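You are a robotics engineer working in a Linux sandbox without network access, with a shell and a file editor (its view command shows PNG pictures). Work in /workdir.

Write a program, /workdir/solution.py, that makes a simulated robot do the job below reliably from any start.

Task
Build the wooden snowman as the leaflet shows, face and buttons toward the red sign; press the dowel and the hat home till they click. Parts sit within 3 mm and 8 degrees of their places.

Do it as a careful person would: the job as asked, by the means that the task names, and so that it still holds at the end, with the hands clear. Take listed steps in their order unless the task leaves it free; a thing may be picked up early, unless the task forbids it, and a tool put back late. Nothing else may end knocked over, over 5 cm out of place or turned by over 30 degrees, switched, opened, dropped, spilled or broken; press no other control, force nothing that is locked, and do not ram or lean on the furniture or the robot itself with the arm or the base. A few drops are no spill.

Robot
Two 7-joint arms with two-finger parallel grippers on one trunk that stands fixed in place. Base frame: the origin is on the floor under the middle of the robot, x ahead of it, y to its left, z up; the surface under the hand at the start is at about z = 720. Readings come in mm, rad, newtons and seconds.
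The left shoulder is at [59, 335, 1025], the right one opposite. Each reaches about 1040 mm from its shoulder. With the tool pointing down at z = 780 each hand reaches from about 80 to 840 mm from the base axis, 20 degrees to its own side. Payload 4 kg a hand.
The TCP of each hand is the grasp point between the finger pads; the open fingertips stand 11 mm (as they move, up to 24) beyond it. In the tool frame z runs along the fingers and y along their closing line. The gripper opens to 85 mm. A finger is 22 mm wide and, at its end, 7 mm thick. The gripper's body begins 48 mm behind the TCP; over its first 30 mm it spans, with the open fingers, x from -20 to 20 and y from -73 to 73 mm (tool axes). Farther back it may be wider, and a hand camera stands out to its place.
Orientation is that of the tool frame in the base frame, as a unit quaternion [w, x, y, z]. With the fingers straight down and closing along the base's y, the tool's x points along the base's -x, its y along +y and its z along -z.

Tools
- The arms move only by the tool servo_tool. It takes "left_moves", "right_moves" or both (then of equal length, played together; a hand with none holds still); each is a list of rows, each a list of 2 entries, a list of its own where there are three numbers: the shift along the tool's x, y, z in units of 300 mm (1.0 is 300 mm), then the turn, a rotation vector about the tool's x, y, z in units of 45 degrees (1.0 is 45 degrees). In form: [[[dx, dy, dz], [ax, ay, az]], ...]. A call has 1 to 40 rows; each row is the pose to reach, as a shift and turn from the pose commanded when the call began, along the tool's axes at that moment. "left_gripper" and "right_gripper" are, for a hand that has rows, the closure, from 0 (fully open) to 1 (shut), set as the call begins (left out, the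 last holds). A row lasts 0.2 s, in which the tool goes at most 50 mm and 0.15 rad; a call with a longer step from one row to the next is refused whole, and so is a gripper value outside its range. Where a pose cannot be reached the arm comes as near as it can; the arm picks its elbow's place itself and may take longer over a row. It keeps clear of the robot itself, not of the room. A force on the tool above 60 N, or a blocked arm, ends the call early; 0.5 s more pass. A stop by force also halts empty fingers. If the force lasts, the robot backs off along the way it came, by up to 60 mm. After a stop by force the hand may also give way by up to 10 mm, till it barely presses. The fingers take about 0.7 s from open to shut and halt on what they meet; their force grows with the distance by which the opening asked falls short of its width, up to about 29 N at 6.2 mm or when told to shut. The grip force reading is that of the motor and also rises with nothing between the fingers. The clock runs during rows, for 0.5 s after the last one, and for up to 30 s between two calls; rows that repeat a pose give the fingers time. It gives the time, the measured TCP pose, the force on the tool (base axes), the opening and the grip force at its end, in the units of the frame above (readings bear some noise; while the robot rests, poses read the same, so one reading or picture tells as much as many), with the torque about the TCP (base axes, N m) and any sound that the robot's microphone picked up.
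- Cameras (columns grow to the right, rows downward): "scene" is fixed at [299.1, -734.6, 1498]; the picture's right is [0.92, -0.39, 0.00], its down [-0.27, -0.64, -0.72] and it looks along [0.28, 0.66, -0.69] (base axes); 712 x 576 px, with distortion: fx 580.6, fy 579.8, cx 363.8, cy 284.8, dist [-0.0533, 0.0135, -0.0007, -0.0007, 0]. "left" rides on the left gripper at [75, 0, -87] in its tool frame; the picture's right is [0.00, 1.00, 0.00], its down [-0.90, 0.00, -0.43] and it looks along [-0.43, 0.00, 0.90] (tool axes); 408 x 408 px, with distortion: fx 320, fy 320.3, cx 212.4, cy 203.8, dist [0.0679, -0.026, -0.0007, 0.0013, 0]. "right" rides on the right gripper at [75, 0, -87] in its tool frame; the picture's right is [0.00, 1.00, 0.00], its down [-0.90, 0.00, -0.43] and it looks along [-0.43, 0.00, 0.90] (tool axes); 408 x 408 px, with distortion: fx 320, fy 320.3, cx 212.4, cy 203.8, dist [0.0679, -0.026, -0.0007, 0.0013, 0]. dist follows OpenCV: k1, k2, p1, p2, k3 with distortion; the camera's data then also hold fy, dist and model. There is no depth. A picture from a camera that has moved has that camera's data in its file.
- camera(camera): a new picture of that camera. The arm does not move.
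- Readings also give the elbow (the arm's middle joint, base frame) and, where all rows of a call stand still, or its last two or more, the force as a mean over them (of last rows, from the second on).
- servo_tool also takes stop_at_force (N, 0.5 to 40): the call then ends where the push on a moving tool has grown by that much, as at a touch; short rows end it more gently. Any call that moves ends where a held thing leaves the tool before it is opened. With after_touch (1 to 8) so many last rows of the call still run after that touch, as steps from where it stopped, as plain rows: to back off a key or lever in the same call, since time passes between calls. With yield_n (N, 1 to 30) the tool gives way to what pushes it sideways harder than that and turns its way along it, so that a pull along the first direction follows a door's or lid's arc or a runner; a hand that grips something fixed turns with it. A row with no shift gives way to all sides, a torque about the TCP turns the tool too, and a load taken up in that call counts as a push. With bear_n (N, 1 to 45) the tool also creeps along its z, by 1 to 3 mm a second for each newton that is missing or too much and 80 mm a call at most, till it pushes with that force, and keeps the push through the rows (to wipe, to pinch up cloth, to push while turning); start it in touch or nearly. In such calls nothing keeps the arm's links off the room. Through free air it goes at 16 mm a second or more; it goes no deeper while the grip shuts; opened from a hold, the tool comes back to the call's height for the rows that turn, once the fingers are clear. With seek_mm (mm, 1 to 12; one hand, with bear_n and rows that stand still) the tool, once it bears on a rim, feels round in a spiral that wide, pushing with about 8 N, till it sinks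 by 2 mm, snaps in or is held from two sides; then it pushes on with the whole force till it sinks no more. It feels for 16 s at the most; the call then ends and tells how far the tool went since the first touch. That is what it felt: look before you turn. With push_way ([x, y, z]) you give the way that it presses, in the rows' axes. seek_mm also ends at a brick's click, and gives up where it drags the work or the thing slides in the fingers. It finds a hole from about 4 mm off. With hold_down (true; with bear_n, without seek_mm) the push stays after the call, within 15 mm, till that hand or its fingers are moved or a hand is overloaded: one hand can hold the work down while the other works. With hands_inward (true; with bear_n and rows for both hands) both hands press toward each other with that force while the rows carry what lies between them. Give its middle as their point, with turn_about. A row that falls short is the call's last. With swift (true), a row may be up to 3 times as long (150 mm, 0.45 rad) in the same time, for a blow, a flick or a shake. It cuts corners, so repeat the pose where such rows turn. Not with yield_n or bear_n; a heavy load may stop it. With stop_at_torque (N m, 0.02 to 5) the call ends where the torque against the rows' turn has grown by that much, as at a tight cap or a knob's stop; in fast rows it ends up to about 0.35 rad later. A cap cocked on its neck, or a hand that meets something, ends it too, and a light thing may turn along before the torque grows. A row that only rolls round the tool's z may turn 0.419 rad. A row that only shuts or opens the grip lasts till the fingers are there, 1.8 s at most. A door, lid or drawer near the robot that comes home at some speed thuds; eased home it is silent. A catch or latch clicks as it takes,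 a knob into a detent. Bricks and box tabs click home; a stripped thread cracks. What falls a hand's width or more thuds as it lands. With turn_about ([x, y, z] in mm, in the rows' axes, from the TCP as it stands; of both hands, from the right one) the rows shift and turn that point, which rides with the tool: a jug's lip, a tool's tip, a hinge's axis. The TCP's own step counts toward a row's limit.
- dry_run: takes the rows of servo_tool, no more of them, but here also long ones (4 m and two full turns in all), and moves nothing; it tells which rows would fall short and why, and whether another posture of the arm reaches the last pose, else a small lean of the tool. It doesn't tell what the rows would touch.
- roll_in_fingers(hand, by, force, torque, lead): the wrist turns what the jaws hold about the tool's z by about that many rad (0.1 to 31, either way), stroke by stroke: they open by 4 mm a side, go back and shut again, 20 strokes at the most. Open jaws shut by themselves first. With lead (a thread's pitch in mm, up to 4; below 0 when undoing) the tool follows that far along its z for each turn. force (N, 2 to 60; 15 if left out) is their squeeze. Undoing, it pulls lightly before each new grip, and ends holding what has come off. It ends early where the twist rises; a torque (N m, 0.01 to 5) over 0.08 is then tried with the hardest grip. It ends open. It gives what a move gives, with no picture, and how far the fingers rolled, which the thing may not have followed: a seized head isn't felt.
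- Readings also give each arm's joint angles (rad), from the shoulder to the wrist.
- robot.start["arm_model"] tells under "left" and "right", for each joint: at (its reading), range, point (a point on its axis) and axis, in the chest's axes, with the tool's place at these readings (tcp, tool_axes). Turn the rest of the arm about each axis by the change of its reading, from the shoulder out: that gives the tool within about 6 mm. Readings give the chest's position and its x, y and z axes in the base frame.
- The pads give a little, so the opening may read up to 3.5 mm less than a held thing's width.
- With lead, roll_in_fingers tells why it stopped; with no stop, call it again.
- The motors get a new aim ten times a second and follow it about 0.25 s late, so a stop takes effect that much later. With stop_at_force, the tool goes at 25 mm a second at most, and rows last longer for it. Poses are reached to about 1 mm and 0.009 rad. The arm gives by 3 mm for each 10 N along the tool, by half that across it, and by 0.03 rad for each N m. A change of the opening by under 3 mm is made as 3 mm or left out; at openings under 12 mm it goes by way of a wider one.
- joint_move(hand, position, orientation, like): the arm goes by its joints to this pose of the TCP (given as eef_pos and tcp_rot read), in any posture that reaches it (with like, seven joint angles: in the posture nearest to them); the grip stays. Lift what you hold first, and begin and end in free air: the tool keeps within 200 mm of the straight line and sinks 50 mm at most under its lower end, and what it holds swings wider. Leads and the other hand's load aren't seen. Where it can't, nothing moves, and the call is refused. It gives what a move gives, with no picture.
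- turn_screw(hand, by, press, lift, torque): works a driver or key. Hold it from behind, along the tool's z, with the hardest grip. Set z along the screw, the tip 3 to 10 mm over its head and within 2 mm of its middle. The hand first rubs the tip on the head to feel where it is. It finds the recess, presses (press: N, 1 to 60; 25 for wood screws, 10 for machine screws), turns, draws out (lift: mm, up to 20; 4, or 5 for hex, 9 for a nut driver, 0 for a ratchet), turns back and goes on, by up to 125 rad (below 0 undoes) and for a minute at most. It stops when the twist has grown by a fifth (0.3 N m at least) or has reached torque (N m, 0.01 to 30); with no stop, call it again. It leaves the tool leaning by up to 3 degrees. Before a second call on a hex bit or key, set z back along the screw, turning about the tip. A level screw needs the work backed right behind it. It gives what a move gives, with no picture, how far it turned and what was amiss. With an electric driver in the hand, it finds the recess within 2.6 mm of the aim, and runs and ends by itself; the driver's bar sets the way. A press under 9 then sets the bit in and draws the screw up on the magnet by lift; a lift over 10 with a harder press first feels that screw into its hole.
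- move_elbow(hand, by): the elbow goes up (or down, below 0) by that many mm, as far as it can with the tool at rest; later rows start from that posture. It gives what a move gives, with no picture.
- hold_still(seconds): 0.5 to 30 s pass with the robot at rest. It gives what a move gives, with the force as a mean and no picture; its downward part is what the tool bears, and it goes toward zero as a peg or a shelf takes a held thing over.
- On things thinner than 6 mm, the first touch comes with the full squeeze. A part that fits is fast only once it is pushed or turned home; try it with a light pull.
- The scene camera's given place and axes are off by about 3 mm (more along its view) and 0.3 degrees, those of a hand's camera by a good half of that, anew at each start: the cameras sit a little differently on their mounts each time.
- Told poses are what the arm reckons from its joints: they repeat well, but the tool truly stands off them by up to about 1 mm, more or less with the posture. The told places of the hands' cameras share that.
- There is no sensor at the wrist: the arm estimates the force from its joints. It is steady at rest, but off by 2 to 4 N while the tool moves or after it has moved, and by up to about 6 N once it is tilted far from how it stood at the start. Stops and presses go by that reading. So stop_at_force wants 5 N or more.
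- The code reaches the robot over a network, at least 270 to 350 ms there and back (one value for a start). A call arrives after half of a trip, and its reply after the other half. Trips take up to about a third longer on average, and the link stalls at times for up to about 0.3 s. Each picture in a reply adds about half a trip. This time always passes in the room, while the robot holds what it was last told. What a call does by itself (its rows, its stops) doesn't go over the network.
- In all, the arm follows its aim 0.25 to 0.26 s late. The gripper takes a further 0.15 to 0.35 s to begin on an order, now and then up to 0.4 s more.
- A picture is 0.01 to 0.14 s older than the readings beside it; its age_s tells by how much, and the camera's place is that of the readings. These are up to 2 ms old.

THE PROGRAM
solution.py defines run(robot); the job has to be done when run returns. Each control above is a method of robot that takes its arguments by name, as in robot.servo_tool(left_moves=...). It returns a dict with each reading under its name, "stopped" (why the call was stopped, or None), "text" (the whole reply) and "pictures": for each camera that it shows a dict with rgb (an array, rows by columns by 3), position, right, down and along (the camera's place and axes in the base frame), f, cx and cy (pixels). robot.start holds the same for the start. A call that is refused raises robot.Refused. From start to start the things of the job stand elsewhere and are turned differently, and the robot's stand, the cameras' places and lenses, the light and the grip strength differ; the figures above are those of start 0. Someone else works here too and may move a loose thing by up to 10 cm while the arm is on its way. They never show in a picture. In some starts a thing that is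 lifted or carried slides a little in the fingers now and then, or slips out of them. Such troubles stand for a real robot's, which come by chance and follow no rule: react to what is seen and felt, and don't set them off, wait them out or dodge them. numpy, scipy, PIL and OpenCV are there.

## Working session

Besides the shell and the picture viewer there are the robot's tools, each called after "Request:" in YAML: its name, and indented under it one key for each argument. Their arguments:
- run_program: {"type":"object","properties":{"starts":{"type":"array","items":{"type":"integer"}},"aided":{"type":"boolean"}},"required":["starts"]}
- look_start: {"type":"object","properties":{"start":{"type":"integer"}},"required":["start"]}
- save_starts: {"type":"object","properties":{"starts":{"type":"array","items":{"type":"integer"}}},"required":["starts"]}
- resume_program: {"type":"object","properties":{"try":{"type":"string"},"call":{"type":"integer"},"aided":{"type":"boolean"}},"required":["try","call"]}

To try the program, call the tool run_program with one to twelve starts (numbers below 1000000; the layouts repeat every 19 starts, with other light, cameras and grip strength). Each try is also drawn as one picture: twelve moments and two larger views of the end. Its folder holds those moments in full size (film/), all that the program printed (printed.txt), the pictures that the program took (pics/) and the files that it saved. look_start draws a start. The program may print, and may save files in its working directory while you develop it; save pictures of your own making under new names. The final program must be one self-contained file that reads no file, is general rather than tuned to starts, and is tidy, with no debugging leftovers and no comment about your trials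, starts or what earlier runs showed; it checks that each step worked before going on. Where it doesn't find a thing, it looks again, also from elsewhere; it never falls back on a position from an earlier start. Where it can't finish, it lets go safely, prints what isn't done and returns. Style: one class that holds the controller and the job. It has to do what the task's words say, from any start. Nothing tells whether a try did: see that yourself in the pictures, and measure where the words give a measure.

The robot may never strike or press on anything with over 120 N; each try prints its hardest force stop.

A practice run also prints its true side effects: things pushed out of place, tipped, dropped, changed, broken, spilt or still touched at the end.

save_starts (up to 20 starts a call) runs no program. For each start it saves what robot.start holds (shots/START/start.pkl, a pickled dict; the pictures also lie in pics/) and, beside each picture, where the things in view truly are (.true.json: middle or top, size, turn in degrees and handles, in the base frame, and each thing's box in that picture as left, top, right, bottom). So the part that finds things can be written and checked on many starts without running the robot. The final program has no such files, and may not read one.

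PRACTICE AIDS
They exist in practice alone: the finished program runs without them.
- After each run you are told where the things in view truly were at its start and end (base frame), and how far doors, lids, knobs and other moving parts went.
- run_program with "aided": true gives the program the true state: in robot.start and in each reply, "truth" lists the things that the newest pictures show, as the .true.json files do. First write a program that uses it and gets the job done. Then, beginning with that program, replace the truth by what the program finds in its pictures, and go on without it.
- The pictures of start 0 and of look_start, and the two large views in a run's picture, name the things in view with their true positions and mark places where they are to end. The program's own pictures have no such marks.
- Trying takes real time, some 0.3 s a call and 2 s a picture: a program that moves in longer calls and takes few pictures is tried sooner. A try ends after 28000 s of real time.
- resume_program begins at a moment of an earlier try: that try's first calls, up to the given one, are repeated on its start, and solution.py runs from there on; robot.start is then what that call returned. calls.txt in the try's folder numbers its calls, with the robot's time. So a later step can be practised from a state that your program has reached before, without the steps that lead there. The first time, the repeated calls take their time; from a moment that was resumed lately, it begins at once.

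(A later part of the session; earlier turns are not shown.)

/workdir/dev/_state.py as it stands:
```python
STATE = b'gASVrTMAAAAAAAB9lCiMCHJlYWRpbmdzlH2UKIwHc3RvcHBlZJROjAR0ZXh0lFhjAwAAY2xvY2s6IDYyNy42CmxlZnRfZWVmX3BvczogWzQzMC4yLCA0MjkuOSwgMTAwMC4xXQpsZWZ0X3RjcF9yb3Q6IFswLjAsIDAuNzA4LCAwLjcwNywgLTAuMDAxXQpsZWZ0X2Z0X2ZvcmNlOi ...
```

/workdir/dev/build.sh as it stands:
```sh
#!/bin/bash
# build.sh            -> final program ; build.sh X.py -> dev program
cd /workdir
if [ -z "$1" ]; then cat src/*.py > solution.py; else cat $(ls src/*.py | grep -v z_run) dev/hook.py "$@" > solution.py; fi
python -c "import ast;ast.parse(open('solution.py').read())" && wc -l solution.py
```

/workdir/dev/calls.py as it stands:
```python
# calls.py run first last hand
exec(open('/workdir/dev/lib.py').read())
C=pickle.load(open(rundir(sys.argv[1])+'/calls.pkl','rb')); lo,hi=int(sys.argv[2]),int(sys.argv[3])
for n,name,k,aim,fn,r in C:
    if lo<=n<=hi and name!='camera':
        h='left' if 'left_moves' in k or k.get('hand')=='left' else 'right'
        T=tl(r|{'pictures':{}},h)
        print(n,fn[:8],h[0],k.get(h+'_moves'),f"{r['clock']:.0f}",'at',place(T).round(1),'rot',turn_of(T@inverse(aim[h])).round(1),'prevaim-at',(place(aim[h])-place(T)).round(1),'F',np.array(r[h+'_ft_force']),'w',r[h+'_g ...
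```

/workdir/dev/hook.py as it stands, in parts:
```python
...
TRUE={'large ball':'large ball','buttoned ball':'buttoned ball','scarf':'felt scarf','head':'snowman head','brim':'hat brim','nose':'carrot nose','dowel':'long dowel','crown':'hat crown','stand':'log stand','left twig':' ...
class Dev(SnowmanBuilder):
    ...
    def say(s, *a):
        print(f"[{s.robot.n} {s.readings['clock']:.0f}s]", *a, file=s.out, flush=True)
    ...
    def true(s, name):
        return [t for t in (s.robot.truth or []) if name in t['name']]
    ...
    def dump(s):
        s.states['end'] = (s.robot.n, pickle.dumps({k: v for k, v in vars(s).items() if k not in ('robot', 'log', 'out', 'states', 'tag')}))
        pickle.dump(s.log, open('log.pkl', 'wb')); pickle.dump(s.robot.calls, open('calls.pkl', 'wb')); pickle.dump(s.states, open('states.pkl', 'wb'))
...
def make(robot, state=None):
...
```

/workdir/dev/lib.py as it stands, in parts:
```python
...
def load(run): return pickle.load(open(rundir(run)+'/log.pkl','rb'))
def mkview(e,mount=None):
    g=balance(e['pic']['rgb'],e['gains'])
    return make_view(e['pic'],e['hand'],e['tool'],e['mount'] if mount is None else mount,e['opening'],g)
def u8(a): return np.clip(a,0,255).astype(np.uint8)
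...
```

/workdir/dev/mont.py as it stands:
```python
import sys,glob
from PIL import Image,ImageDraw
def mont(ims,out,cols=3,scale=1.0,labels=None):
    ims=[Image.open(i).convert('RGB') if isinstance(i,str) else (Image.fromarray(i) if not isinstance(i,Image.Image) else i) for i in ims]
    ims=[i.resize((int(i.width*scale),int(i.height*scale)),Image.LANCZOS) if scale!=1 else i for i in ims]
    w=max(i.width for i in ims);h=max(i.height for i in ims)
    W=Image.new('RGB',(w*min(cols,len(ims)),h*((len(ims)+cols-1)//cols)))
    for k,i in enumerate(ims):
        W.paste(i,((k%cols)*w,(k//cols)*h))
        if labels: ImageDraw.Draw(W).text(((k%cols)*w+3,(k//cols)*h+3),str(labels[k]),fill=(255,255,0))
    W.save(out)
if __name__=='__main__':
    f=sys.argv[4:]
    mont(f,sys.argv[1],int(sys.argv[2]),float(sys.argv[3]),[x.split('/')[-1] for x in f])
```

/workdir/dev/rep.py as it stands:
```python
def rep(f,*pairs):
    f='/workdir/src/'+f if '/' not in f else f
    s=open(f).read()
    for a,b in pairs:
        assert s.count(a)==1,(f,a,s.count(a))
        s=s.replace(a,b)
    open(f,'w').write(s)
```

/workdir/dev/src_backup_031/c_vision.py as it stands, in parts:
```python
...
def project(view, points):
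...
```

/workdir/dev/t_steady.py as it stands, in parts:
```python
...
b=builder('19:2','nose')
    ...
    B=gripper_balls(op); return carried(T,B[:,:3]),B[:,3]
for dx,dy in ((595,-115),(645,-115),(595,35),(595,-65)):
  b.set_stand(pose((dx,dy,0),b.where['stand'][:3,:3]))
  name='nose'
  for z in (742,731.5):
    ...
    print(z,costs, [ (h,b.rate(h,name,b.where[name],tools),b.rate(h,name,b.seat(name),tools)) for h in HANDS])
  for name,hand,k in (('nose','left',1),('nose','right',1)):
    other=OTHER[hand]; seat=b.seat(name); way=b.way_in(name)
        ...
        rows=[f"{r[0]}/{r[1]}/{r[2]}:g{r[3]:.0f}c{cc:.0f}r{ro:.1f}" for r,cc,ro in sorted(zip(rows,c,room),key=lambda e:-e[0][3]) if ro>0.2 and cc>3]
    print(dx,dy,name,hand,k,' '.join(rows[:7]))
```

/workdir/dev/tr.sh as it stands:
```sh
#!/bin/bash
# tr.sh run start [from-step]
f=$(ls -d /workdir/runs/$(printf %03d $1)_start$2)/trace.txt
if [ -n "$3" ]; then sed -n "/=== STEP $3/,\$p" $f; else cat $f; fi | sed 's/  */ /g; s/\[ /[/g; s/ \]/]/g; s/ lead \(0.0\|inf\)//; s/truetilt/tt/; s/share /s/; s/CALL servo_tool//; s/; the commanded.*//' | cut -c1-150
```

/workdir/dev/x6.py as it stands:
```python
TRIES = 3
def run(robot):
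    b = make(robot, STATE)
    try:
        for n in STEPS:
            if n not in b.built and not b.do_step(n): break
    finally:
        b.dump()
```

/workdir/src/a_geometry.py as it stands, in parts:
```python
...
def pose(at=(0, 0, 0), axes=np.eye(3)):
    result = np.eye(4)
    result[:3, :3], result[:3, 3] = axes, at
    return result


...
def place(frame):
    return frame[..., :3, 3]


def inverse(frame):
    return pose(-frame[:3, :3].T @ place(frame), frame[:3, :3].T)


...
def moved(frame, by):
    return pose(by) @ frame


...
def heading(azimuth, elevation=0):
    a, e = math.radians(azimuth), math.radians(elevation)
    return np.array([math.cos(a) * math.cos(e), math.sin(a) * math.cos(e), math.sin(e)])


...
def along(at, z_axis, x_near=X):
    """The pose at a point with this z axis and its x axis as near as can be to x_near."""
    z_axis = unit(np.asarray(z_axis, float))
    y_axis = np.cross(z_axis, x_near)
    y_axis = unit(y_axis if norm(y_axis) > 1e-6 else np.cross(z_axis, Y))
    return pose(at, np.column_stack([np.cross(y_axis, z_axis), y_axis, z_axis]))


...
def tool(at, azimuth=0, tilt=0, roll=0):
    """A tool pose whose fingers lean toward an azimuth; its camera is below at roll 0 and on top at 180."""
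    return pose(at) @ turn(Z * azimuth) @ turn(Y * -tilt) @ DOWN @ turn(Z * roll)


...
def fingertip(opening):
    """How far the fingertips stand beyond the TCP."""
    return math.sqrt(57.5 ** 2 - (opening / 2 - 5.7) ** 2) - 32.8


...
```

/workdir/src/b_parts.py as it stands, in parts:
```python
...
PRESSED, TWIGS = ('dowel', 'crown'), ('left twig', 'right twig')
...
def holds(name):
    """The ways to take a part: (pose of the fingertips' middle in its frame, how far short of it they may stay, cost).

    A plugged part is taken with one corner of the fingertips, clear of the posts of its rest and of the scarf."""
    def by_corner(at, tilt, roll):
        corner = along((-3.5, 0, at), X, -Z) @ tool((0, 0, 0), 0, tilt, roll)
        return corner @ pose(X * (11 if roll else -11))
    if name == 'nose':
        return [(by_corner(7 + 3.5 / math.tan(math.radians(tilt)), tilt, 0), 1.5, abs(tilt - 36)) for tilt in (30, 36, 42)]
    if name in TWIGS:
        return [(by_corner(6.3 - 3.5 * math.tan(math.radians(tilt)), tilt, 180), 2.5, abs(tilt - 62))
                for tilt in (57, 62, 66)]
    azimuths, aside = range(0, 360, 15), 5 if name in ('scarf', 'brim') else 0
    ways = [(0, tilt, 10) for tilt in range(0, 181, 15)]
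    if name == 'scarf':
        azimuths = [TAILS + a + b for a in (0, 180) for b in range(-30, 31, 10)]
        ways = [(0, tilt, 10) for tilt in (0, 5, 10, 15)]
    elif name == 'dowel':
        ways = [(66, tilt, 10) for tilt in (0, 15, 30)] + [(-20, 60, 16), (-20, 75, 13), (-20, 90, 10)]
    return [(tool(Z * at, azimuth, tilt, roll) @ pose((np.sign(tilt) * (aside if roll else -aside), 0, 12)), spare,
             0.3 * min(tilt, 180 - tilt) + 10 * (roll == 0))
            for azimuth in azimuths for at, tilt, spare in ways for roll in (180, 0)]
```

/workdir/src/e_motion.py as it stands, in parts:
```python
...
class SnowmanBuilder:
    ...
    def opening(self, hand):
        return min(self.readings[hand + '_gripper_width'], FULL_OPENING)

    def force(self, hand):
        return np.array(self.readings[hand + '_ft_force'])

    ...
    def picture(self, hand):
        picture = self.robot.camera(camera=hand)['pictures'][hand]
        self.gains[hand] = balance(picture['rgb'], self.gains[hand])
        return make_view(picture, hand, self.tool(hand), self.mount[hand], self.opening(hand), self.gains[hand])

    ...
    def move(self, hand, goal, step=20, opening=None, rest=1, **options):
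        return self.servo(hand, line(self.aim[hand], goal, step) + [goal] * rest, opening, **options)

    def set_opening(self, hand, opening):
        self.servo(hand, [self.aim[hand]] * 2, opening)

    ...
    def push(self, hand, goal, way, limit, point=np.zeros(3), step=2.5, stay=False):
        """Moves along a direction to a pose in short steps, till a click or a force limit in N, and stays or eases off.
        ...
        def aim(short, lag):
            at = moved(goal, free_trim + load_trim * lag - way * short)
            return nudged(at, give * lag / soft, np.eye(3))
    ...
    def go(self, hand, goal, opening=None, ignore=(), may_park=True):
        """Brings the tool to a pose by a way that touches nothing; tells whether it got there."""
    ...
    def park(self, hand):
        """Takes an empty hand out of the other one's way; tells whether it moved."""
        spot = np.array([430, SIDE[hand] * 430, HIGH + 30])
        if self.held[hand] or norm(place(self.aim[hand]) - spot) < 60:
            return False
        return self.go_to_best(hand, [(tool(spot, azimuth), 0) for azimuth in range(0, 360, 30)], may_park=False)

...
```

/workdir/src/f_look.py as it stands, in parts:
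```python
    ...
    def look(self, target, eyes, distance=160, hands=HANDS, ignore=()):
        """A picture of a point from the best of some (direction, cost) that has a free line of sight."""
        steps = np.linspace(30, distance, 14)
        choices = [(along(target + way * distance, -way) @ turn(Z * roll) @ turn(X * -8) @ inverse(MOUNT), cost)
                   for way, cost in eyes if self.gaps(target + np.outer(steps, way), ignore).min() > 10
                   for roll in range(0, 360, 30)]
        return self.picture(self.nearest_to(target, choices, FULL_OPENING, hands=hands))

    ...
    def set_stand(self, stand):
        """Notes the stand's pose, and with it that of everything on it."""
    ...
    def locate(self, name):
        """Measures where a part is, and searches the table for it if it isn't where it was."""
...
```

```bash
cd /workdir && python - <<'EOF'
exec(open('dev/rep.py').read())
rep('b_parts.py',("""tilt, 0), 1.5, abs(tilt - 36)) for tilt in (30, 36, 42)]""","""tilt, 180), 1.5, abs(tilt - 42))
                for tilt in (36, 42, 48)]"""))
EOF
python dev/t_steady.py;  dev/build.sh dev/_state.py dev/x6.py
```

```text
742 [23.14 17.14 23.14] [('left', array([40.91,   inf,   inf]), array([11.82, 12.84, 12.68])), ('right', array([0., 0., 0.]), array([11.82, 12.84, 23.81]))]
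731.5 [23.14 17.14 23.14] [('left', array([41.49,   inf,   inf]), array([11.82, 12.84, 12.68])), ('right', array([0., 0., 0.]), array([11.82, 12.84, 23.81]))]
595 -115 nose left 1 120/60/180:g40c27r0.4 120/45/180:g34c27r0.5 105/60/180:g33c27r0.7 105/45/180:g27c27r0.8 120/30/180:g18c27r0.6 135/30/180:g18c27r0.4 90/45/180:g17c27r1.1
595 -115 nose right 1 240/60/180:g40c27r0.2 240/45/180:g33c27r0.3 255/60/180:g30c27r0.8 255/45/180:g25c27r0.7 240/30/180:g16c27r0.2 270/45/180:g14c27r1.0 270/60/180:g11c27r1.1
742 [23.14 17.14 23.14] [('left', array([14.82, 31.9 , 46.46]), array([11.82, 12.84, 12.68])), ('right', array([0., 0., 0.]), array([11.82, 12.84, 12.68]))]
731.5 [23.14 17.14 23.14] [('left', array([15.11, 31.96, 45.92]), array([11.82, 12.84, 12.68])), ('right', array([0., 0., 0.]), array([11.82, 12.84, 12.68]))]
645 -115 nose left 1 120/45/180:g34c27r0.2 105/60/180:g33c27r0.6 105/45/180:g27c27r0.6 120/30/180:g18c27r0.4 90/45/180:g17c27r0.9 90/60/180:g14c27r1.0 105/30/180:g7c27r0.7
645 -115 nose right 1 255/60/180:g30c27r0.5 255/45/180:g25c27r0.4 270/45/180:g14c27r0.8 270/60/180:g11c27r0.9
742 [23.14 17.14 23.14] [('left', array([inf, inf, inf]), array([11.82, 12.84, 12.68])), ('right', array([inf, inf, inf]), array([11.82, 12.84, 12.68]))]
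731.5 [23.14 17.14 23.14] [('left', array([inf, inf, inf]), array([11.82, 12.84, 12.68])), ('right', array([inf, inf, inf]), array([11.82, 12.84, 12.68]))]
595 35 nose left 1 120/60/180:g40c27r0.4 120/45/180:g34c27r0.5 105/60/180:g33c27r0.8 105/45/180:g27c27r0.8 120/30/180:g18c27r0.5 90/45/180:g17c27r1.1 90/60/180:g14c27r1.0
595 35 nose right 1 240/60/180:g40c27r0.5 240/45/180:g33c27r0.6 255/60/180:g30c27r0.8 255/45/180:g25c27r0.9 225/30/180:g19c27r0.4 240/30/180:g16c27r0.6 270/45/180:g14c27r1.1
742 [23.14 17.14 23.14] [('left', array([inf, inf, inf]), array([11.82, 12.84, 12.68])), ('right', array([0., 0., 0.]), array([11.82, 12.84, 12.68]))]
731.5 [23.14 17.14 23.14] [('left', array([inf, inf, inf]), array([11.82, 12.84, 12.68])), ('right', array([0., 0., 0.]), array([11.82, 12.84, 12.68]))]
595 -65 nose left 1 120/60/180:g40c27r0.4 120/45/180:g34c27r0.6 105/60/180:g33c27r0.8 105/45/180:g27c27r0.9 120/30/180:g18c27r0.7 135/30/180:g18c27r0.4 90/45/180:g17c27r1.1
595 -65 nose right 1 240/60/180:g40c27r0.4 240/45/180:g33c27r0.4 255/60/180:g30c27r0.8 255/45/180:g25c27r0.8 240/30/180:g16c27r0.4 270/45/180:g14c27r1.1 270/60/180:g11c27r1.1
1772 solution.py
```

```bash
cd /workdir && python - <<'EOF'
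s=open('src/b_parts.py').read()
a=s.index("    def by_corner("); z=s.index("    azimuths, aside = range(0, 360, 15)")
s=s[:a]+'''    def by_corner(side, at, tilt, roll):
        corner = along((-3.5, 0, at), X, -Z) @ tool((0, 0, 0), 0, tilt, roll)
        return corner @ pose(X * 11 * (-side if roll else side))
    if name == 'nose':
        return [(by_corner(1, 5.5 + 3.5 * math.tan(math.radians(tilt)), tilt, 0), 1.5, 27 - tilt)
                for tilt in (12, 19, 26)] + [(by_corner(-1, 11.5, 36, 180), 1.5, 60)]
    if name in TWIGS:
        return [(by_corner(-1, 6.3 - 3.5 * math.tan(math.radians(tilt)), tilt, 180), 2.5, abs(tilt - 62))
                for tilt in (57, 62, 66)]
'''+s[z:]
open('src/b_parts.py','w').write(s)
EOF
sed -i "s/(('nose','left',1),('nose','right',1))/(('nose','left',0),('nose','right',0),('nose','left',1),('nose','right',1))/; s/(595,-65))/(595,-15),(645,-65))/; s/rows\[:7\]/rows[:4]/" dev/t_steady.py; python dev/t_steady.py;  dev/build.sh dev/_state.py dev/x6.py
```

```text
742 [32.14 25.14 18.14 77.14] [('left', array([ 0.  ,  0.  ,   inf, 40.75]), array([ 0. ,  0. ,  0. , 12.2])), ('right', array([0., 0., 0., 0.]), array([ 0. ,  0. ,  0. , 12.2]))]
731.5 [77.14] [('left', array([41.33]), array([12.2])), ('right', array([0.]), array([12.2]))]
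595 -115 nose left 0 120/60/180:g28c27r0.4 120/45/180:g23c27r0.5 105/60/180:g9c27r0.7 105/45/180:g9c27r0.8
595 -115 nose right 0 240/60/180:g25c27r0.2 240/45/180:g21c27r0.3 240/30/180:g7c27r0.2 255/45/180:g7c27r0.7
595 -115 nose left 1 120/60/180:g38c27r0.4 120/45/180:g33c27r0.5 120/30/180:g22c27r0.6 135/30/180:g21c27r0.4
595 -115 nose right 1 240/60/180:g35c27r0.2 240/45/180:g31c27r0.3 240/30/180:g19c27r0.2 255/45/180:g16c27r0.7
742 [32.14 25.14 18.14 77.14] [('left', array([ 0.  ,  0.  ,  0.  , 14.65]), array([ 0. ,  0. ,  0. , 12.2])), ('right', array([0., 0., 0., 0.]), array([ 0. ,  0. ,  0. , 12.2]))]
731.5 [77.14] [('left', array([14.94]), array([12.2])), ('right', array([0.]), array([12.2]))]
645 -115 nose left 0 120/45/180:g23c27r0.2 105/60/180:g9c27r0.6 105/45/180:g9c27r0.6 120/30/180:g7c27r0.4
645 -115 nose right 0 255/45/180:g7c27r0.4 255/60/180:g6c27r0.5
645 -115 nose left 1 120/45/180:g33c27r0.2 120/30/180:g22c27r0.4 105/45/180:g18c27r0.6 105/60/180:g18c27r0.6
645 -115 nose right 1 255/45/180:g16c27r0.4 255/60/180:g15c27r0.5
742 [32.14 25.14 18.14 77.14] [('left', array([inf, inf, inf, inf]), array([ 0. ,  0. ,  0. , 12.2])), ('right', array([inf, inf, inf, inf]), array([ 0. ,  0. ,  0. , 12.2]))]
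731.5 [77.14] [('left', array([inf]), array([12.2])), ('right', array([inf]), array([12.2]))]
595 35 nose left 0 120/60/180:g28c27r0.4 120/45/180:g23c27r0.5 105/60/180:g9c27r0.8 105/45/180:g9c27r0.8
595 35 nose right 0 240/60/180:g25c27r0.5 240/45/180:g21c27r0.6 240/30/180:g7c27r0.6 255/45/180:g7c27r0.9
595 35 nose left 1 120/60/180:g38c27r0.4 120/45/180:g33c27r0.5 120/30/180:g22c27r0.5 105/45/180:g18c27r0.8
595 35 nose right 1 240/60/180:g35c27r0.5 240/45/180:g31c27r0.6 225/30/180:g22c27r0.4 240/30/180:g19c27r0.6
742 [32.14 25.14 18.14 77.14] [('left', array([inf, inf, inf, inf]), array([ 0. ,  0. ,  0. , 12.2])), ('right', array([inf, inf, inf, inf]), array([ 0. ,  0. ,  0. , 12.2]))]
731.5 [77.14] [('left', array([inf]), array([12.2])), ('right', array([inf]), array([12.2]))]
595 -15 nose left 0 120/60/180:g28c27r0.5 120/45/180:g23c27r0.5 105/60/180:g9c27r0.9 105/45/180:g9c27r0.9
595 -15 nose right 0 240/60/180:g25c27r0.4 240/45/180:g21c27r0.5 240/30/180:g7c27r0.5 255/45/180:g7c27r0.8
595 -15 nose left 1 120/60/180:g38c27r0.5 120/45/180:g33c27r0.5 120/30/180:g22c27r0.6 135/30/180:g21c27r0.3
595 -15 nose right 1 240/60/180:g35c27r0.4 240/45/180:g31c27r0.5 225/30/180:g22c27r0.2 240/30/180:g19c27r0.5
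742 [32.14 25.14 18.14 77.14] [('left', array([ 0. ,  0. ,  inf, 28.4]), array([ 0. ,  0. ,  0. , 12.2])), ('right', array([8.85, 0.  , 0.  , 0.  ]), array([ 0. ,  0. ,  0. , 12.2]))]
731.5 [77.14] [('left', array([28.9]), array([12.2])), ('right', array([0.]), array([12.2]))]
645 -65 nose left 0 105/60/180:g9c27r0.6 105/45/180:g9c27r0.6 120/30/180:g7c27r0.3
645 -65 nose right 0 255/45/180:g7c27r0.5 255/60/180:g6c27r0.5
645 -65 nose left 1 120/30/180:g22c27r0.3 105/45/180:g18c27r0.6 105/60/180:g18c27r0.6 105/30/180:g6c27r0.6
645 -65 nose right 1 255/45/180:g16c27r0.5 255/60/180:g15c27r0.5 255/30/180:g3c27r0.4
1772 solution.py
```

```bash
cd /workdir && python - <<'EOF'
s=open('dev/t_steady.py').read()
s=s.replace("  b.set_stand(pose((dx,dy,0),b.where['stand'][:3,:3]))\n","""  sh=np.array([dx,dy,736])-place(b.where['stand']); b.where={k:moved(v,sh) for k,v in b.where.items()}; b.rests={k:(p,moved(v,sh)) for k,(p,v) in b.rests.items()}; b.leaflet=moved(b.leaflet,sh)\n""")
open('dev/t_steady.py','w').write(s)
EOF
python dev/t_steady.py | grep -v "nose left\|nose right"
```

```text
742 [32.14 25.14 18.14 77.14] [('left', array([ 0.  ,  0.  ,   inf, 40.75]), array([ 0. ,  0. ,  0. , 12.2])), ('right', array([0., 0., 0., 0.]), array([ 0. ,  0. ,  0. , 12.2]))]
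731.5 [77.14] [('left', array([41.33]), array([12.2])), ('right', array([0.]), array([12.2]))]
742 [32.14 25.14 18.14 77.14] [('left', array([ 0.  ,  0.  ,  0.  , 14.65]), array([ 0. ,  0. ,  0. , 12.2])), ('right', array([0., 0., 0., 0.]), array([ 0. ,  0. ,  0. , 12.2]))]
731.5 [77.14] [('left', array([14.94]), array([12.2])), ('right', array([0.]), array([12.2]))]
742 [32.14 25.14 18.14 77.14] [('left', array([ 0.  , 29.99, 46.3 ,   inf]), array([ 0. ,  0. ,  0. , 12.2])), ('right', array([  inf,   inf, 33.61,  5.57]), array([ 0. ,  0. ,  0. , 12.2]))]
731.5 [77.14] [('left', array([inf]), array([12.2])), ('right', array([5.74]), array([12.2]))]
742 [32.14 25.14 18.14 77.14] [('left', array([0.  , 7.82,  inf,  inf]), array([ 0. ,  0. ,  0. , 12.2])), ('right', array([27.72,  0.  ,  0.  ,  0.  ]), array([ 0. ,  0. ,  0. , 12.2]))]
731.5 [77.14] [('left', array([inf]), array([12.2])), ('right', array([0.]), array([12.2]))]
742 [32.14 25.14 18.14 77.14] [('left', array([ 0. ,  0. ,  inf, 28.4]), array([ 0. ,  0. ,  0. , 12.2])), ('right', array([8.85, 0.  , 0.  , 0.  ]), array([ 0. ,  0. ,  0. , 12.2]))]
731.5 [77.14] [('left', array([28.9]), array([12.2])), ('right', array([0.]), array([12.2]))]
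```

Request:
resume_program:
  try: "019_start2"
  call: 307
  aided: true

```text
start 2: the program ran to its end; ended at 727 s after 43 calls; force stops 0; side effects: none; picture: runs/033_start2/film.png
truly, at the start (base frame, mm): large ball middle [616.0, 63.0, 749.0], turned 120.0 degrees; buttoned ball middle [468.0, -334.0, 745.0], turned -176.0 degrees; felt scarf middle [613.0, 285.0, 730.0], turned -152.0 degrees; snowman head middle [432.0, -205.0, 742.0], turned -155.0 degrees; hat brim middle [655.0, -285.0, 737.0], turned -90.0 degrees; carrot nose middle [535.0, 205.0, 742.0], turned 180.0 degrees; twig arm middle [515.0, 297.0, 742.0], turned 90.0 degrees; twig arm middle [525.0, -397.0, 742.0], turned -90.0 degrees; long dowel middle [665.0, -185.0, 804.0], turned 180.0 degrees; hat crown middle [612.0, -413.0, 739.0], turned -43.0 degrees; log stand middle [595.0, -65.0, 743.0], turned -90.0 degrees; snowman project board middle [575.0, -65.0, 738.0], turned -90.0 degrees; snowman leaflet middle [856.0, -39.0, 853.0], turned -93.0 degrees
truly, at the end (base frame, mm): large ball middle [596.0, -64.0, 769.0], turned -179.0 degrees; buttoned ball middle [596.0, -63.0, 811.0], turned -90.0 degrees; felt scarf middle [601.0, -61.0, 834.0], turned -91.0 degrees; hat brim middle [596.0, -63.0, 872.0], turned 89.0 degrees; carrot nose middle [540.0, 205.0, 742.0], turned 180.0 degrees; twig arm middle [515.0, 297.0, 742.0], turned 90.0 degrees; twig arm middle [525.0, -397.0, 742.0], turned -90.0 degrees; hat crown middle [596.0, -63.0, 889.0], turned -44.0 degrees; snowman project board middle [575.0, -65.0, 738.0], turned -90.0 degrees; log stand middle [596.0, -64.0, 743.0], turned -90.0 degrees; snowman leaflet middle [856.0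, -39.0, 853.0], turned -93.0 degrees
nose: the fingers missed the nose
nose: the fingers missed the nose
nose: the fingers missed the nose
```

```bash
cd /workdir && dev/tr.sh 33 2 && python dev/calls.py 33 5 30; python dev/calls.py 32 8 16
```

```text
[0 628s] === STEP nose
[2 632s] inspect nose l 1 [535.1 203.6 741.5] az -0.8 tilt 88.4 s0.99 err [0.1 -1.4 -0.5] yaw -0.8 tt 0
[4 636s] inspect nose l 2 [535.2 203.9 742.1] az 11.4 tilt 89.5 s0.99 err [0.2 -1.1 0.1] yaw -0.2 tt 0
[4 636s] PLAN nose right cost 18 pick az -0 tilt 26 camaz 180 put az -1 tilt 26 camaz 179 [569. -62. 854.] yaw -97 grip [-19. 0. 24.7]
[9 654s] take nose r 1 [535.3 204.8 742.] az -0.5 tilt 90.0 s1.00 err [0.3 -0.2 0.] yaw -0.5 tt 0
[15 664s] >> nose: the fingers missed the nose
[18 672s] inspect nose l 1 [539.9 204.1 742.] az 163.3 tilt 90.3 s0.98 err [-0.1 -0.9 0.] yaw -0.1 tt 30
[20 676s] inspect nose l 2 [540. 204.2 742.3] az -174.0 tilt 90.2 s0.97 err [-0. -0.8 0.3] yaw -0.2 tt 30
[20 676s] PLAN nose right cost 18 pick az -0 tilt 26 camaz 180 put az -1 tilt 26 camaz 179 [569. -62. 854.] yaw -97 grip [-19. 0. 24.7]
[23 685s] take nose r 1 [541. 205.3 742.] az 179.7 tilt 90.0 s1.00 err [1. 0.3 0.] yaw -0.3 tt 30
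[29 695s] >> nose: the fingers missed the nose
[32 704s] inspect nose l 1 [539.8 204.4 742.1] az -163.2 tilt 90.4 s0.96 err [-0.2 -0.6 0.1] yaw -0.3 tt 30
[34 707s] inspect nose l 2 [539.8 204.5 742.3] az -154.7 tilt 90.6 s0.95 err [-0.2 -0.5 0.3] yaw -0.2 tt 30
[34 707s] PLAN nose right cost 18 pick az -0 tilt 26 camaz 180 put az -1 tilt 26 camaz 179 [569. -62. 854.] yaw -97 grip [-19. 0. 24.7]
[37 716s] take nose r 1 [540. 205.4 742.] az 179.6 tilt 90.0 s1.00 err [0. 0.4 0.] yaw -0.4 tt 30
[43 726s] >> nose: the fingers missed the nose
[43 726s] === FAILED nose
5 <genexpr l 11 641 at [ 429.8  429.9 1000.2] rot [  6.4 -11.4  59.5] prevaim-at [  93.2 -226.3 -188.8] F [-0.7 -1.   0.1] w 85.2 0.2
6 go r 21 647 at [540.8  53.6 875.4] rot [-61.  -85.9 118.5] prevaim-at [  53.1 -143.3   72.1] F [-1.6  0.3  1.6] w 24.9 0.0
7 go r 20 652 at [487.6 196.9 803.7] rot [-71.7 -31.6 137.3] prevaim-at [  53.3 -143.3   72.2] F [-0.8  0.   1.1] w 24.9 0.1
8 go r 3 654 at [485.5 203.7 800.8] rot [-4.3 -0.1  6.3] prevaim-at [ 2.5 -6.7  3.6] F [-0.9  1.8  2.5] w 24.9 0.0
10 take r 5 656 at [503.2 204.9 763.7] rot [ 0.1 -0.1 -0.2] prevaim-at [-17.9  -0.8  37.1] F [-1.2  1.9  2.9] w 24.9 0.0
11 push r 2 658 at [505.9 205.2 759.5] rot [ 0.1 -0.  -0.1] prevaim-at [-2.5 -0.1  4.5] F [-1.   1.2  2.6] w 24.9 0.0
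12 push r 2 659 at [507.3 205.5 755.7] rot [ 0.1 -0.  -0.1] prevaim-at [-1.4 -0.2  3.9] F [-0.6  0.3  3. ] w 24.9 0.1
13 grip r 2 661 at [507.3 205.5 755.8] rot [ 0.1 -0.  -0.1] prevaim-at [ 0.3 -0.3 -0. ] F [-0.7  0.4  3.3] w 0.0 58.1
14 draw_bac r 2 662 at [507.3 205.5 755.8] rot [ 0.1 -0.  -0.1] prevaim-at [ 0.3 -0.3 -0. ] F [-0.7  0.6  3.3] w 24.9 0.1
15 draw_bac r 5 664 at [487.4 205.8 796.8] rot [ 0.1 -0.1 -0.1] prevaim-at [ 20.2  -0.6 -41. ] F [-1.2  0.6  3. ] w 24.9 0.2
16 <genexpr r 18 669 at [ 429.5 -430.   999.9] rot [ 20.6  20.4 -87.8] prevaim-at [  58.4  635.3 -203.7] F [-1.7  2.1  1.8] w 24.9 0.1
17 go l 10 672 at [523.2 199.9 811.9] rot [-10.2   7.9 -33.3] prevaim-at [-93.2 230.1 188.1] F [-0.3  0.3 -2. ] w 85.2 0.0
19 <genexpr l 8 676 at [522.1 184.9 808.2] rot [ 18.7  -0.1 -27.2] prevaim-at [ 1.2 15.5  3.7] F [ 0.9  0.6 -0.9] w 85.2 0.0
21 <genexpr l 11 680 at [ 430.   430.5 1000.4] rot [-10.3 -15.8  58.6] prevaim-at [  92.6 -245.5 -192.3] F [ 0.8  0.3 -0.6] w 85.2 0.1
22 go r 18 685 at [490.1 204.4 801. ] rot [-20.4 -20.4  88.1] prevaim-at [ -60.1 -634.4  199. ] F [-1.1  2.3  0.9] w 24.9 0.1
24 take r 5 687 at [508.6 205.7 764.3] rot [-0.1 -0.  -0.1] prevaim-at [-18.5  -1.4  36.5] F [-2.9  0.8  1.6] w 24.9 0.1
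25 push r 2 689 at [511.4 205.2 759.9] rot [-0.1 -0.   0. ] prevaim-at [-2.3  0.3  4.1] F [-2.9  0.9  2. ] w 24.9 0.1
26 push r 2 690 at [513.5 205.8 755.6] rot [-0.1 -0.   0. ] prevaim-at [-1.8 -0.5  4. ] F [-2.4  1.2  2.7] w 24.9 0.0
27 grip r 2 692 at [513.4 204.8 755.6] rot [-0.1 -0.  -0.2] prevaim-at [ 0.2  0.7 -0.2] F [-3.1 -1.3  2.9] w 18.0 67.3
28 draw_bac r 2 694 at [514.  205.8 755.6] rot [-0.1 -0.  -0.2] prevaim-at [-0.4 -0.3 -0.2] F [-2.5  1.2  2. ] w 24.3 0.1
29 draw_bac r 5 695 at [493.1 205.9 796.3] rot [-0.  -0.  -0.1] prevaim-at [ 20.5  -0.4 -40.9] F [-1.   0.4  1.2] w 24.3 0.1
30 <genexpr r 18 701 at [ 429.  -430.1 1000.5] rot [ 20.6  20.3 -88.2] prevaim-at [  64.9  635.7 -204.6] F [-1.6  0.8  2. ] w 24.3 0.1
8 go r 3 654 at [483.8 204.1 800.4] rot [-4.6 -0.   6.4] prevaim-at [ 3.2 -7.3  3.7] F [-2.4  0.5  1.6] w 24.9 0.1
10 take r 5 656 at [502.9 205.1 764.1] rot [-0.   0.1 -0.1] prevaim-at [-18.6  -1.2  36.5] F [-2.2  1.7  2.6] w 24.9 0.0
11 push r 2 658 at [504.9 205.7 759.4] rot [-0.   0.1 -0. ] prevaim-at [-2.1 -0.7  4.6] F [-2.4  1.2  3. ] w 24.9 0.2
12 push r 2 659 at [507.1 204.8 756. ] rot [-0.   0.1 -0. ] prevaim-at [-2.1  0.1  3.5] F [-2.   1.2  3.2] w 24.9 0.1
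13 grip r 2 661 at [507.1 204.9 756.2] rot [-0.   0.1 -0. ] prevaim-at [-0.1 -0.3 -0.4] F [-1.9  1.2  3.4] w 8.4 67.7
14 carry r 4 662 at [507.2 205.  780.8] rot [-0.   0.1 -0. ] prevaim-at [ -0.2  -0.4 -25. ] F [-1.   1.4  2.5] w 8.4 67.0
16 <genexpr r 12 667 at [519.  -24.9 908.1] rot [-0.1  0.2 -0.9] prevaim-at [ -12.   229.5 -127.3] F [-2.6  1.4  2.2] w 8.4 67.8
```

```bash
cd /workdir && cat > dev/x7.py <<'EOF'
def truth(b, names=('nose',)):
    return ' '.join(f"{n[:4]}{[int(c) for c in t['centre']]}y{t['yaw']:.0f}t{t['tilt']}" for n in names for t in b.true(TRUE[n]))
def run(robot):
    b = make(robot, STATE)
    try:
        b.locate('nose'); b.park('left')
        N = along((535, 205, 742), -X, Z); b.where['nose'] = N
        def hold(tilt, cross, up, lead):
            t = math.radians(tilt)
            c = along((up + (cross - lead) * math.tan(t), 0, lead), X, -Z) @ tool((0, 0, 0), 0, tilt, 0)
            return N @ c @ pose((11, 0, -fingertip(11)))
        h = 'right'
        b.go(h, hold(26, 4.8, 0, -2) @ pose(-Z * 40), 16)
        del b.where['nose']; b.rests.clear()
        ob = b.look(place(N), [(heading(a, e), 0) for a in (75, 90) for e in (15, 25)], 120, ['left'])
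        for tilt, cross, up, lead in ((26, 4.8, 0, -2), (26, 4.8, 0.8, -2), (26, 4.8, -3, -2), (26, 4.8, 1.6, -2), (15, 4.8, 0.3, -2)):
            g = hold(tilt, cross, up, lead)
            b.move(h, g @ pose(-Z * 9), step=12, opening=14)
            left = b.push(h, g, g[:3, 2], 3, step=3)
            b.tag = 'open'; b.picture('left')
            b.say('HOLD', tilt, cross, up, lead, 'left', round(left, 1), 'off', place(inverse(g) @ b.tool(h)).round(1), b.force(h), truth(b))
            b.set_opening(h, 0); b.say('  w', b.opening(h))
            g = b.aim[h]
            b.move(h, moved(g, Z * 12), rest=10); b.tag = 'lift'; b.picture('left'); b.say('  lifted w', b.opening(h), truth(b))
            b.move(h, g, step=4, rest=2); b.set_opening(h, 16); b.move(h, g @ pose(-Z * 12), step=8)
    finally:
        b.dump()
EOF
dev/build.sh dev/_state.py dev/x7.py
```

```text
1791 solution.py
```

Request:
resume_program:
  try: "019_start2"
  call: 307
  aided: true

```text
start 2: the program ran to its end; ended at 774 s after 76 calls; force stops 0; side effects: none; picture: runs/034_start2/film.png
truly, at the start (base frame, mm): large ball middle [616.0, 63.0, 749.0], turned 120.0 degrees; buttoned ball middle [468.0, -334.0, 745.0], turned -176.0 degrees; felt scarf middle [613.0, 285.0, 730.0], turned -152.0 degrees; snowman head middle [432.0, -205.0, 742.0], turned -155.0 degrees; hat brim middle [655.0, -285.0, 737.0], turned -90.0 degrees; carrot nose middle [535.0, 205.0, 742.0], turned 180.0 degrees; twig arm middle [515.0, 297.0, 742.0], turned 90.0 degrees; twig arm middle [525.0, -397.0, 742.0], turned -90.0 degrees; long dowel middle [665.0, -185.0, 804.0], turned 180.0 degrees; hat crown middle [612.0, -413.0, 739.0], turned -43.0 degrees; log stand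 middle [595.0, -65.0, 743.0], turned -90.0 degrees; snowman project board middle [575.0, -65.0, 738.0], turned -90.0 degrees; snowman leaflet middle [856.0, -39.0, 853.0], turned -93.0 degrees
truly, at the end (base frame, mm): large ball middle [596.0, -64.0, 769.0], turned -179.0 degrees; buttoned ball middle [596.0, -63.0, 811.0], turned -90.0 degrees; felt scarf middle [601.0, -61.0, 834.0], turned -91.0 degrees; snowman head middle [596.0, -63.0, 854.0], turned -91.0 degrees; hat brim middle [596.0, -63.0, 872.0], turned 89.0 degrees; carrot nose middle [537.0, 205.0, 742.0], turned 177.0 degrees; twig arm middle [515.0, 297.0, 742.0], turned 90.0 degrees; twig arm middle [525.0, -397.0, 742.0], turned -90.0 degrees; hat crown middle [596.0, -63.0, 889.0], turned -44.0 degrees; log stand middle [596.0, -64.0, 743.0], turned -90.0 degrees; snowman project board middle [575.0, -65.0, 738.0], turned -90.0 degrees; snowman leaflet middle [856.0, -39.0, 853.0], turned -93.0 degrees
```

```bash
cd /workdir && dev/tr.sh 34 2 && python - <<'EOF'
exec(open('/workdir/dev/lib.py').read())
L=[e for e in load(34) if e['tag'] in('open','lift')]
ims=[]
for e in L:
    v=mkview(e); c=project(v,np.array([532,205,748.])).astype(int)
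    ims.append(cv2.resize(u8(v.image)[c[1]-80:c[1]+80,c[0]-80:c[0]+80],(330,330),interpolation=cv2.INTER_CUBIC))
mont(ims[0::2]+ims[1::2],'/workdir/v/a.png',5,1,[str(e['n']) for e in L[0::2]+L[1::2]])
EOF
```

```text
[2 632s] inspect nose l 1 [535.1 203.6 741.5] az -0.8 tilt 88.4 s0.99 err [0.1 -1.4 -0.5] yaw -0.8 tt 0
[4 636s] inspect nose l 2 [535.1 203.7 741.8] az 22.2 tilt 89.5 s0.99 err [0.1 -1.3 -0.2] yaw -0.2 tt 0
[19 682s] HOLD 26 4.8 0 -2 left 2.1 off [0.4 0.8 -3.8] [-7.5 -22.7 13.1] nose[535, 205, 742]y180t0
[20 685s] w 0.0
[22 688s] lifted w 0.0 nose[537, 205, 742]y178t0
[32 702s] HOLD 26 4.8 0.8 -2 left 3.8 off [0.8 1.4 -4.6] [-8.3 -21.2 14.5] nose[537, 205, 742]y177t0
[33 704s] w 0.0
[35 708s] lifted w 0.0 nose[537, 205, 742]y177t0
[44 721s] HOLD 26 4.8 -3 -2 left 8.0 off [0.3 0.3 -8.8] [-9.3 -20.2 18.2] nose[537, 205, 742]y177t0
[45 723s] w 0.0
[47 726s] lifted w 0.0 nose[537, 205, 742]y177t0
[57 741s] HOLD 26 4.8 1.6 -2 left 4.4 off [0.4 0.9 -5.9] [-8. -19.2 16.1] nose[537, 205, 742]y177t0
[58 744s] w 0.0
[60 747s] lifted w 0.0 nose[537, 205, 742]y177t0
[70 762s] HOLD 15 4.8 0.3 -2 left 5.3 off [1.2 1.4 -6.3] [-15.2 -21.5 16.6] nose[537, 205, 742]y177t0
[71 764s] w 0.0
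[73 767s] lifted w 0.0 nose[537, 205, 742]y177t0
```

View /workdir/v/a.png

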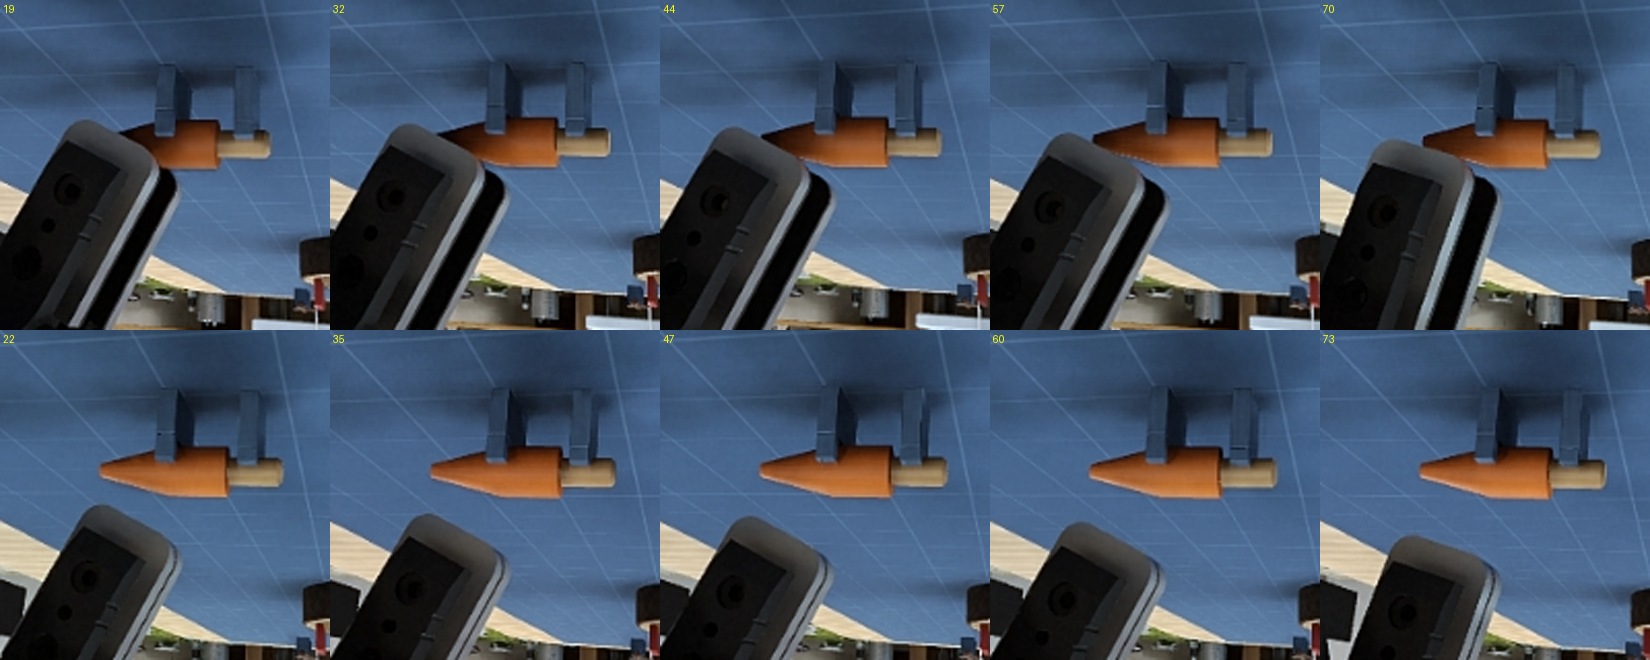

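View /workdir/runs/034_start2/film.png

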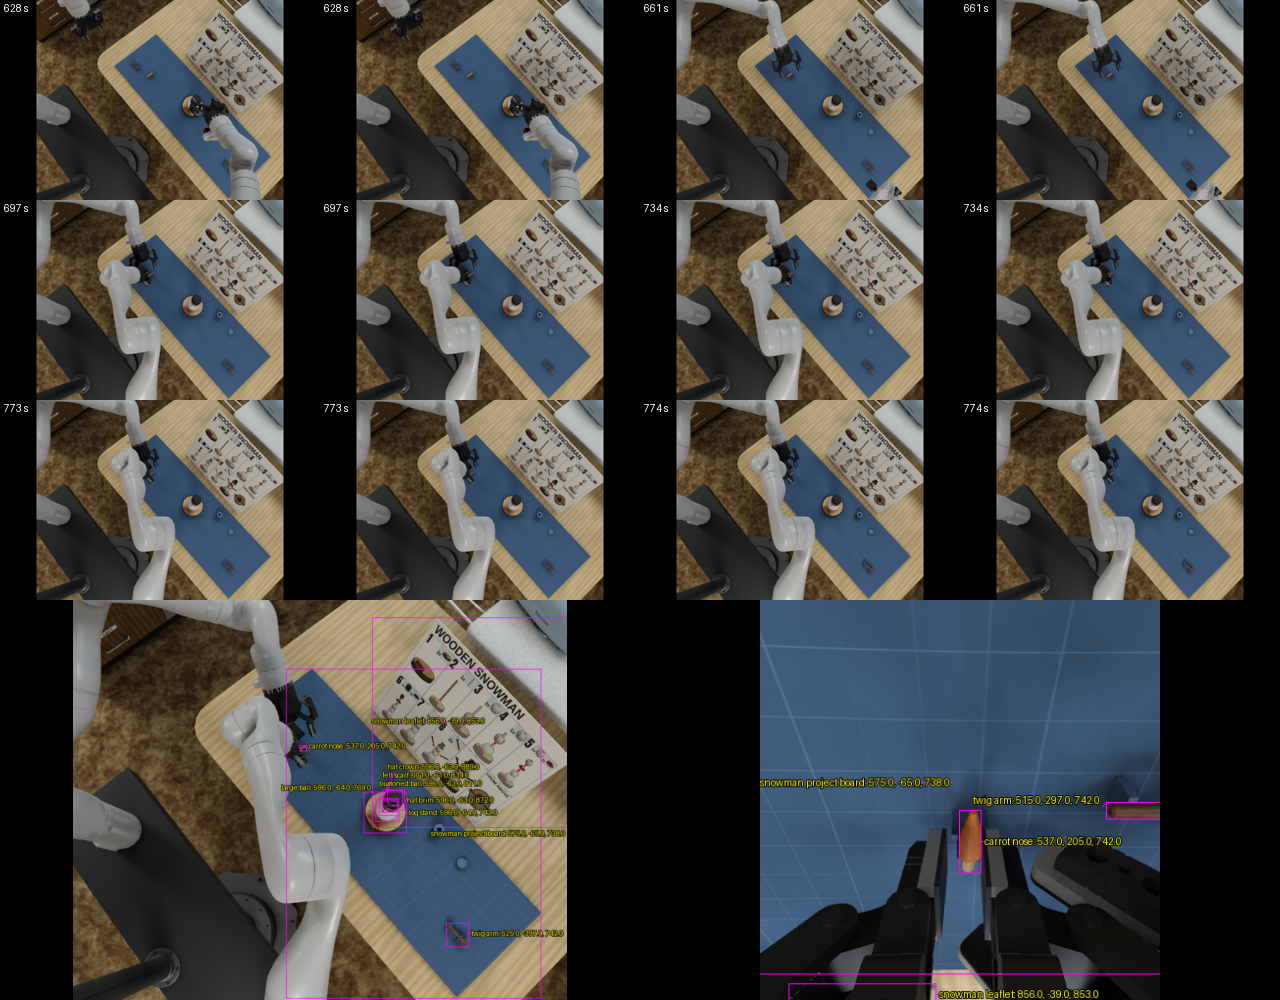

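```bash
cd /workdir && python - <<'EOF'
exec(open('dev/rep.py').read())
rep('/workdir/dev/x7.py',("for e in (15, 25)], 120, ['left'])","for e in (15, 25)], 175, ['left']); b.set_opening('left', 0)"),
("(26, 4.8, 1.6, -2), (15, 4.8, 0.3, -2))","(26, 4.8, 1.6, -2), (15, 4.8, 0.3, -2), (26, 0, 0, 7.2))"))
EOF
dev/build.sh dev/_state.py dev/x7.py
```

```text
1791 solution.py
```

Request:
resume_program:
  try: "019_start2"
  call: 307
  aided: true

```text
start 2: the program ran to its end; ended at 772 s after 81 calls; force stops 0; side effects: none; picture: runs/035_start2/film.png
truly, at the start (base frame, mm): large ball middle [616.0, 63.0, 749.0], turned 120.0 degrees; buttoned ball middle [468.0, -334.0, 745.0], turned -176.0 degrees; felt scarf middle [613.0, 285.0, 730.0], turned -152.0 degrees; snowman head middle [432.0, -205.0, 742.0], turned -155.0 degrees; hat brim middle [655.0, -285.0, 737.0], turned -90.0 degrees; carrot nose middle [535.0, 205.0, 742.0], turned 180.0 degrees; twig arm middle [515.0, 297.0, 742.0], turned 90.0 degrees; twig arm middle [525.0, -397.0, 742.0], turned -90.0 degrees; long dowel middle [665.0, -185.0, 804.0], turned 180.0 degrees; hat crown middle [612.0, -413.0, 739.0], turned -43.0 degrees; log stand middle [595.0, -65.0, 743.0], turned -90.0 degrees; snowman project board middle [575.0, -65.0, 738.0], turned -90.0 degrees; snowman leaflet middle [856.0, -39.0, 853.0], turned -93.0 degrees
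truly, at the end (base frame, mm): large ball middle [597.0, -64.0, 769.0], turned -179.0 degrees; buttoned ball middle [597.0, -63.0, 811.0], turned -90.0 degrees; felt scarf middle [601.0, -61.0, 834.0], turned -91.0 degrees; hat brim middle [596.0, -63.0, 872.0], turned 89.0 degrees; carrot nose middle [540.0, 203.0, 740.0], turned -45.0 degrees; twig arm middle [515.0, 297.0, 742.0], turned 90.0 degrees; twig arm middle [525.0, -397.0, 742.0], turned -90.0 degrees; hat crown middle [597.0, -63.0, 889.0], turned -44.0 degrees; snowman project board middle [575.0, -65.0, 738.0], turned -90.0 degrees; log stand middle [597.0, -64.0, 743.0], turned -90.0 degrees; snowman leaflet middle [856.0, -39.0, 853.0], turned -93.0 degrees
```

```bash
cd /workdir && dev/tr.sh 35 2 && python - <<'EOF'
exec(open('/workdir/dev/lib.py').read())
L=[e for e in load(35) if e['tag'] in('open','lift')]
ims=[]
for e in L:
    v=mkview(e); c=project(v,np.array([532,205,748.])).astype(int)
    ims.append(cv2.resize(u8(v.image)[c[1]-55:c[1]+55,c[0]-55:c[0]+55],(300,300),interpolation=cv2.INTER_CUBIC))
mont(ims[0::2]+ims[1::2],'/workdir/v/a.png',6,1,[str(e['n']) for e in L[0::2]+L[1::2]])
EOF
```

```text
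[2 632s] inspect nose l 1 [535.1 203.6 741.5] az -0.8 tilt 88.4 s0.99 err [0.1 -1.4 -0.5] yaw -0.8 tt 0
[4 636s] inspect nose l 2 [535.1 203.8 741.8] az 11.7 tilt 89.4 s0.99 err [0.1 -1.2 -0.2] yaw -0.2 tt 0
[18 681s] HOLD 26 4.8 0 -2 left -0.0 off [0.2 -0.2 0.] [-2.2 -0.4 2.4] nose[535, 205, 742]y180t0
[19 683s] w 0.0
[21 686s] lifted w 0.0 nose[539, 205, 743]y-166t27
[29 698s] HOLD 26 4.8 0.8 -2 left -0.3 off [0.2 0.9 0.3] [-2.2 0.2 1.8] nose[539, 206, 743]y-163t33
[30 700s] w 0.0
[31 700s]  stopped in row 3 (right hand): the held thing left the tool
[32 701s] lifted w 0.0 nose[539, 204, 743]y180t22
[42 715s] HOLD 26 4.8 -3 -2 left 2.0 off [0. 0. -1.8] [-2. 1. 2.] nose[539, 205, 743]y-177t32
[43 717s] w 0.0
[44 717s]  stopped in row 3 (right hand): the held thing left the tool
[45 718s] lifted w 0.0 nose[539, 205, 743]y-180t32
[53 729s] HOLD 26 4.8 1.6 -2 left 0.3 off [-0.1 0.7 -0.3] [-3.9 1. 1.8] nose[539, 205, 743]y179t32
[54 731s] w 0.0
[56 734s] lifted w 0.0 nose[539, 205, 743]y-179t32
[64 746s] HOLD 15 4.8 0.3 -2 left -0.2 off [-0.4 -0.1 0.2] [-1.3 0.4 3.3] nose[539, 205, 743]y179t32
[65 748s] w 0.0
[66 748s]  stopped in row 3 (right hand): the held thing left the tool
[67 749s] lifted w 0.0 nose[539, 205, 743]y180t32
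[75 761s] HOLD 26 0 0 7.2 left -0.2 off [-0. 0. 0.2] [-0.7 2.2 1.2] nose[539, 205, 743]y-179t32
[76 761s]  stopped in row 2 (right hand): the held thing left the tool
[76 763s] w 0.0
[78 766s] lifted w 0.0 nose[540, 203, 740]y-45t130
```

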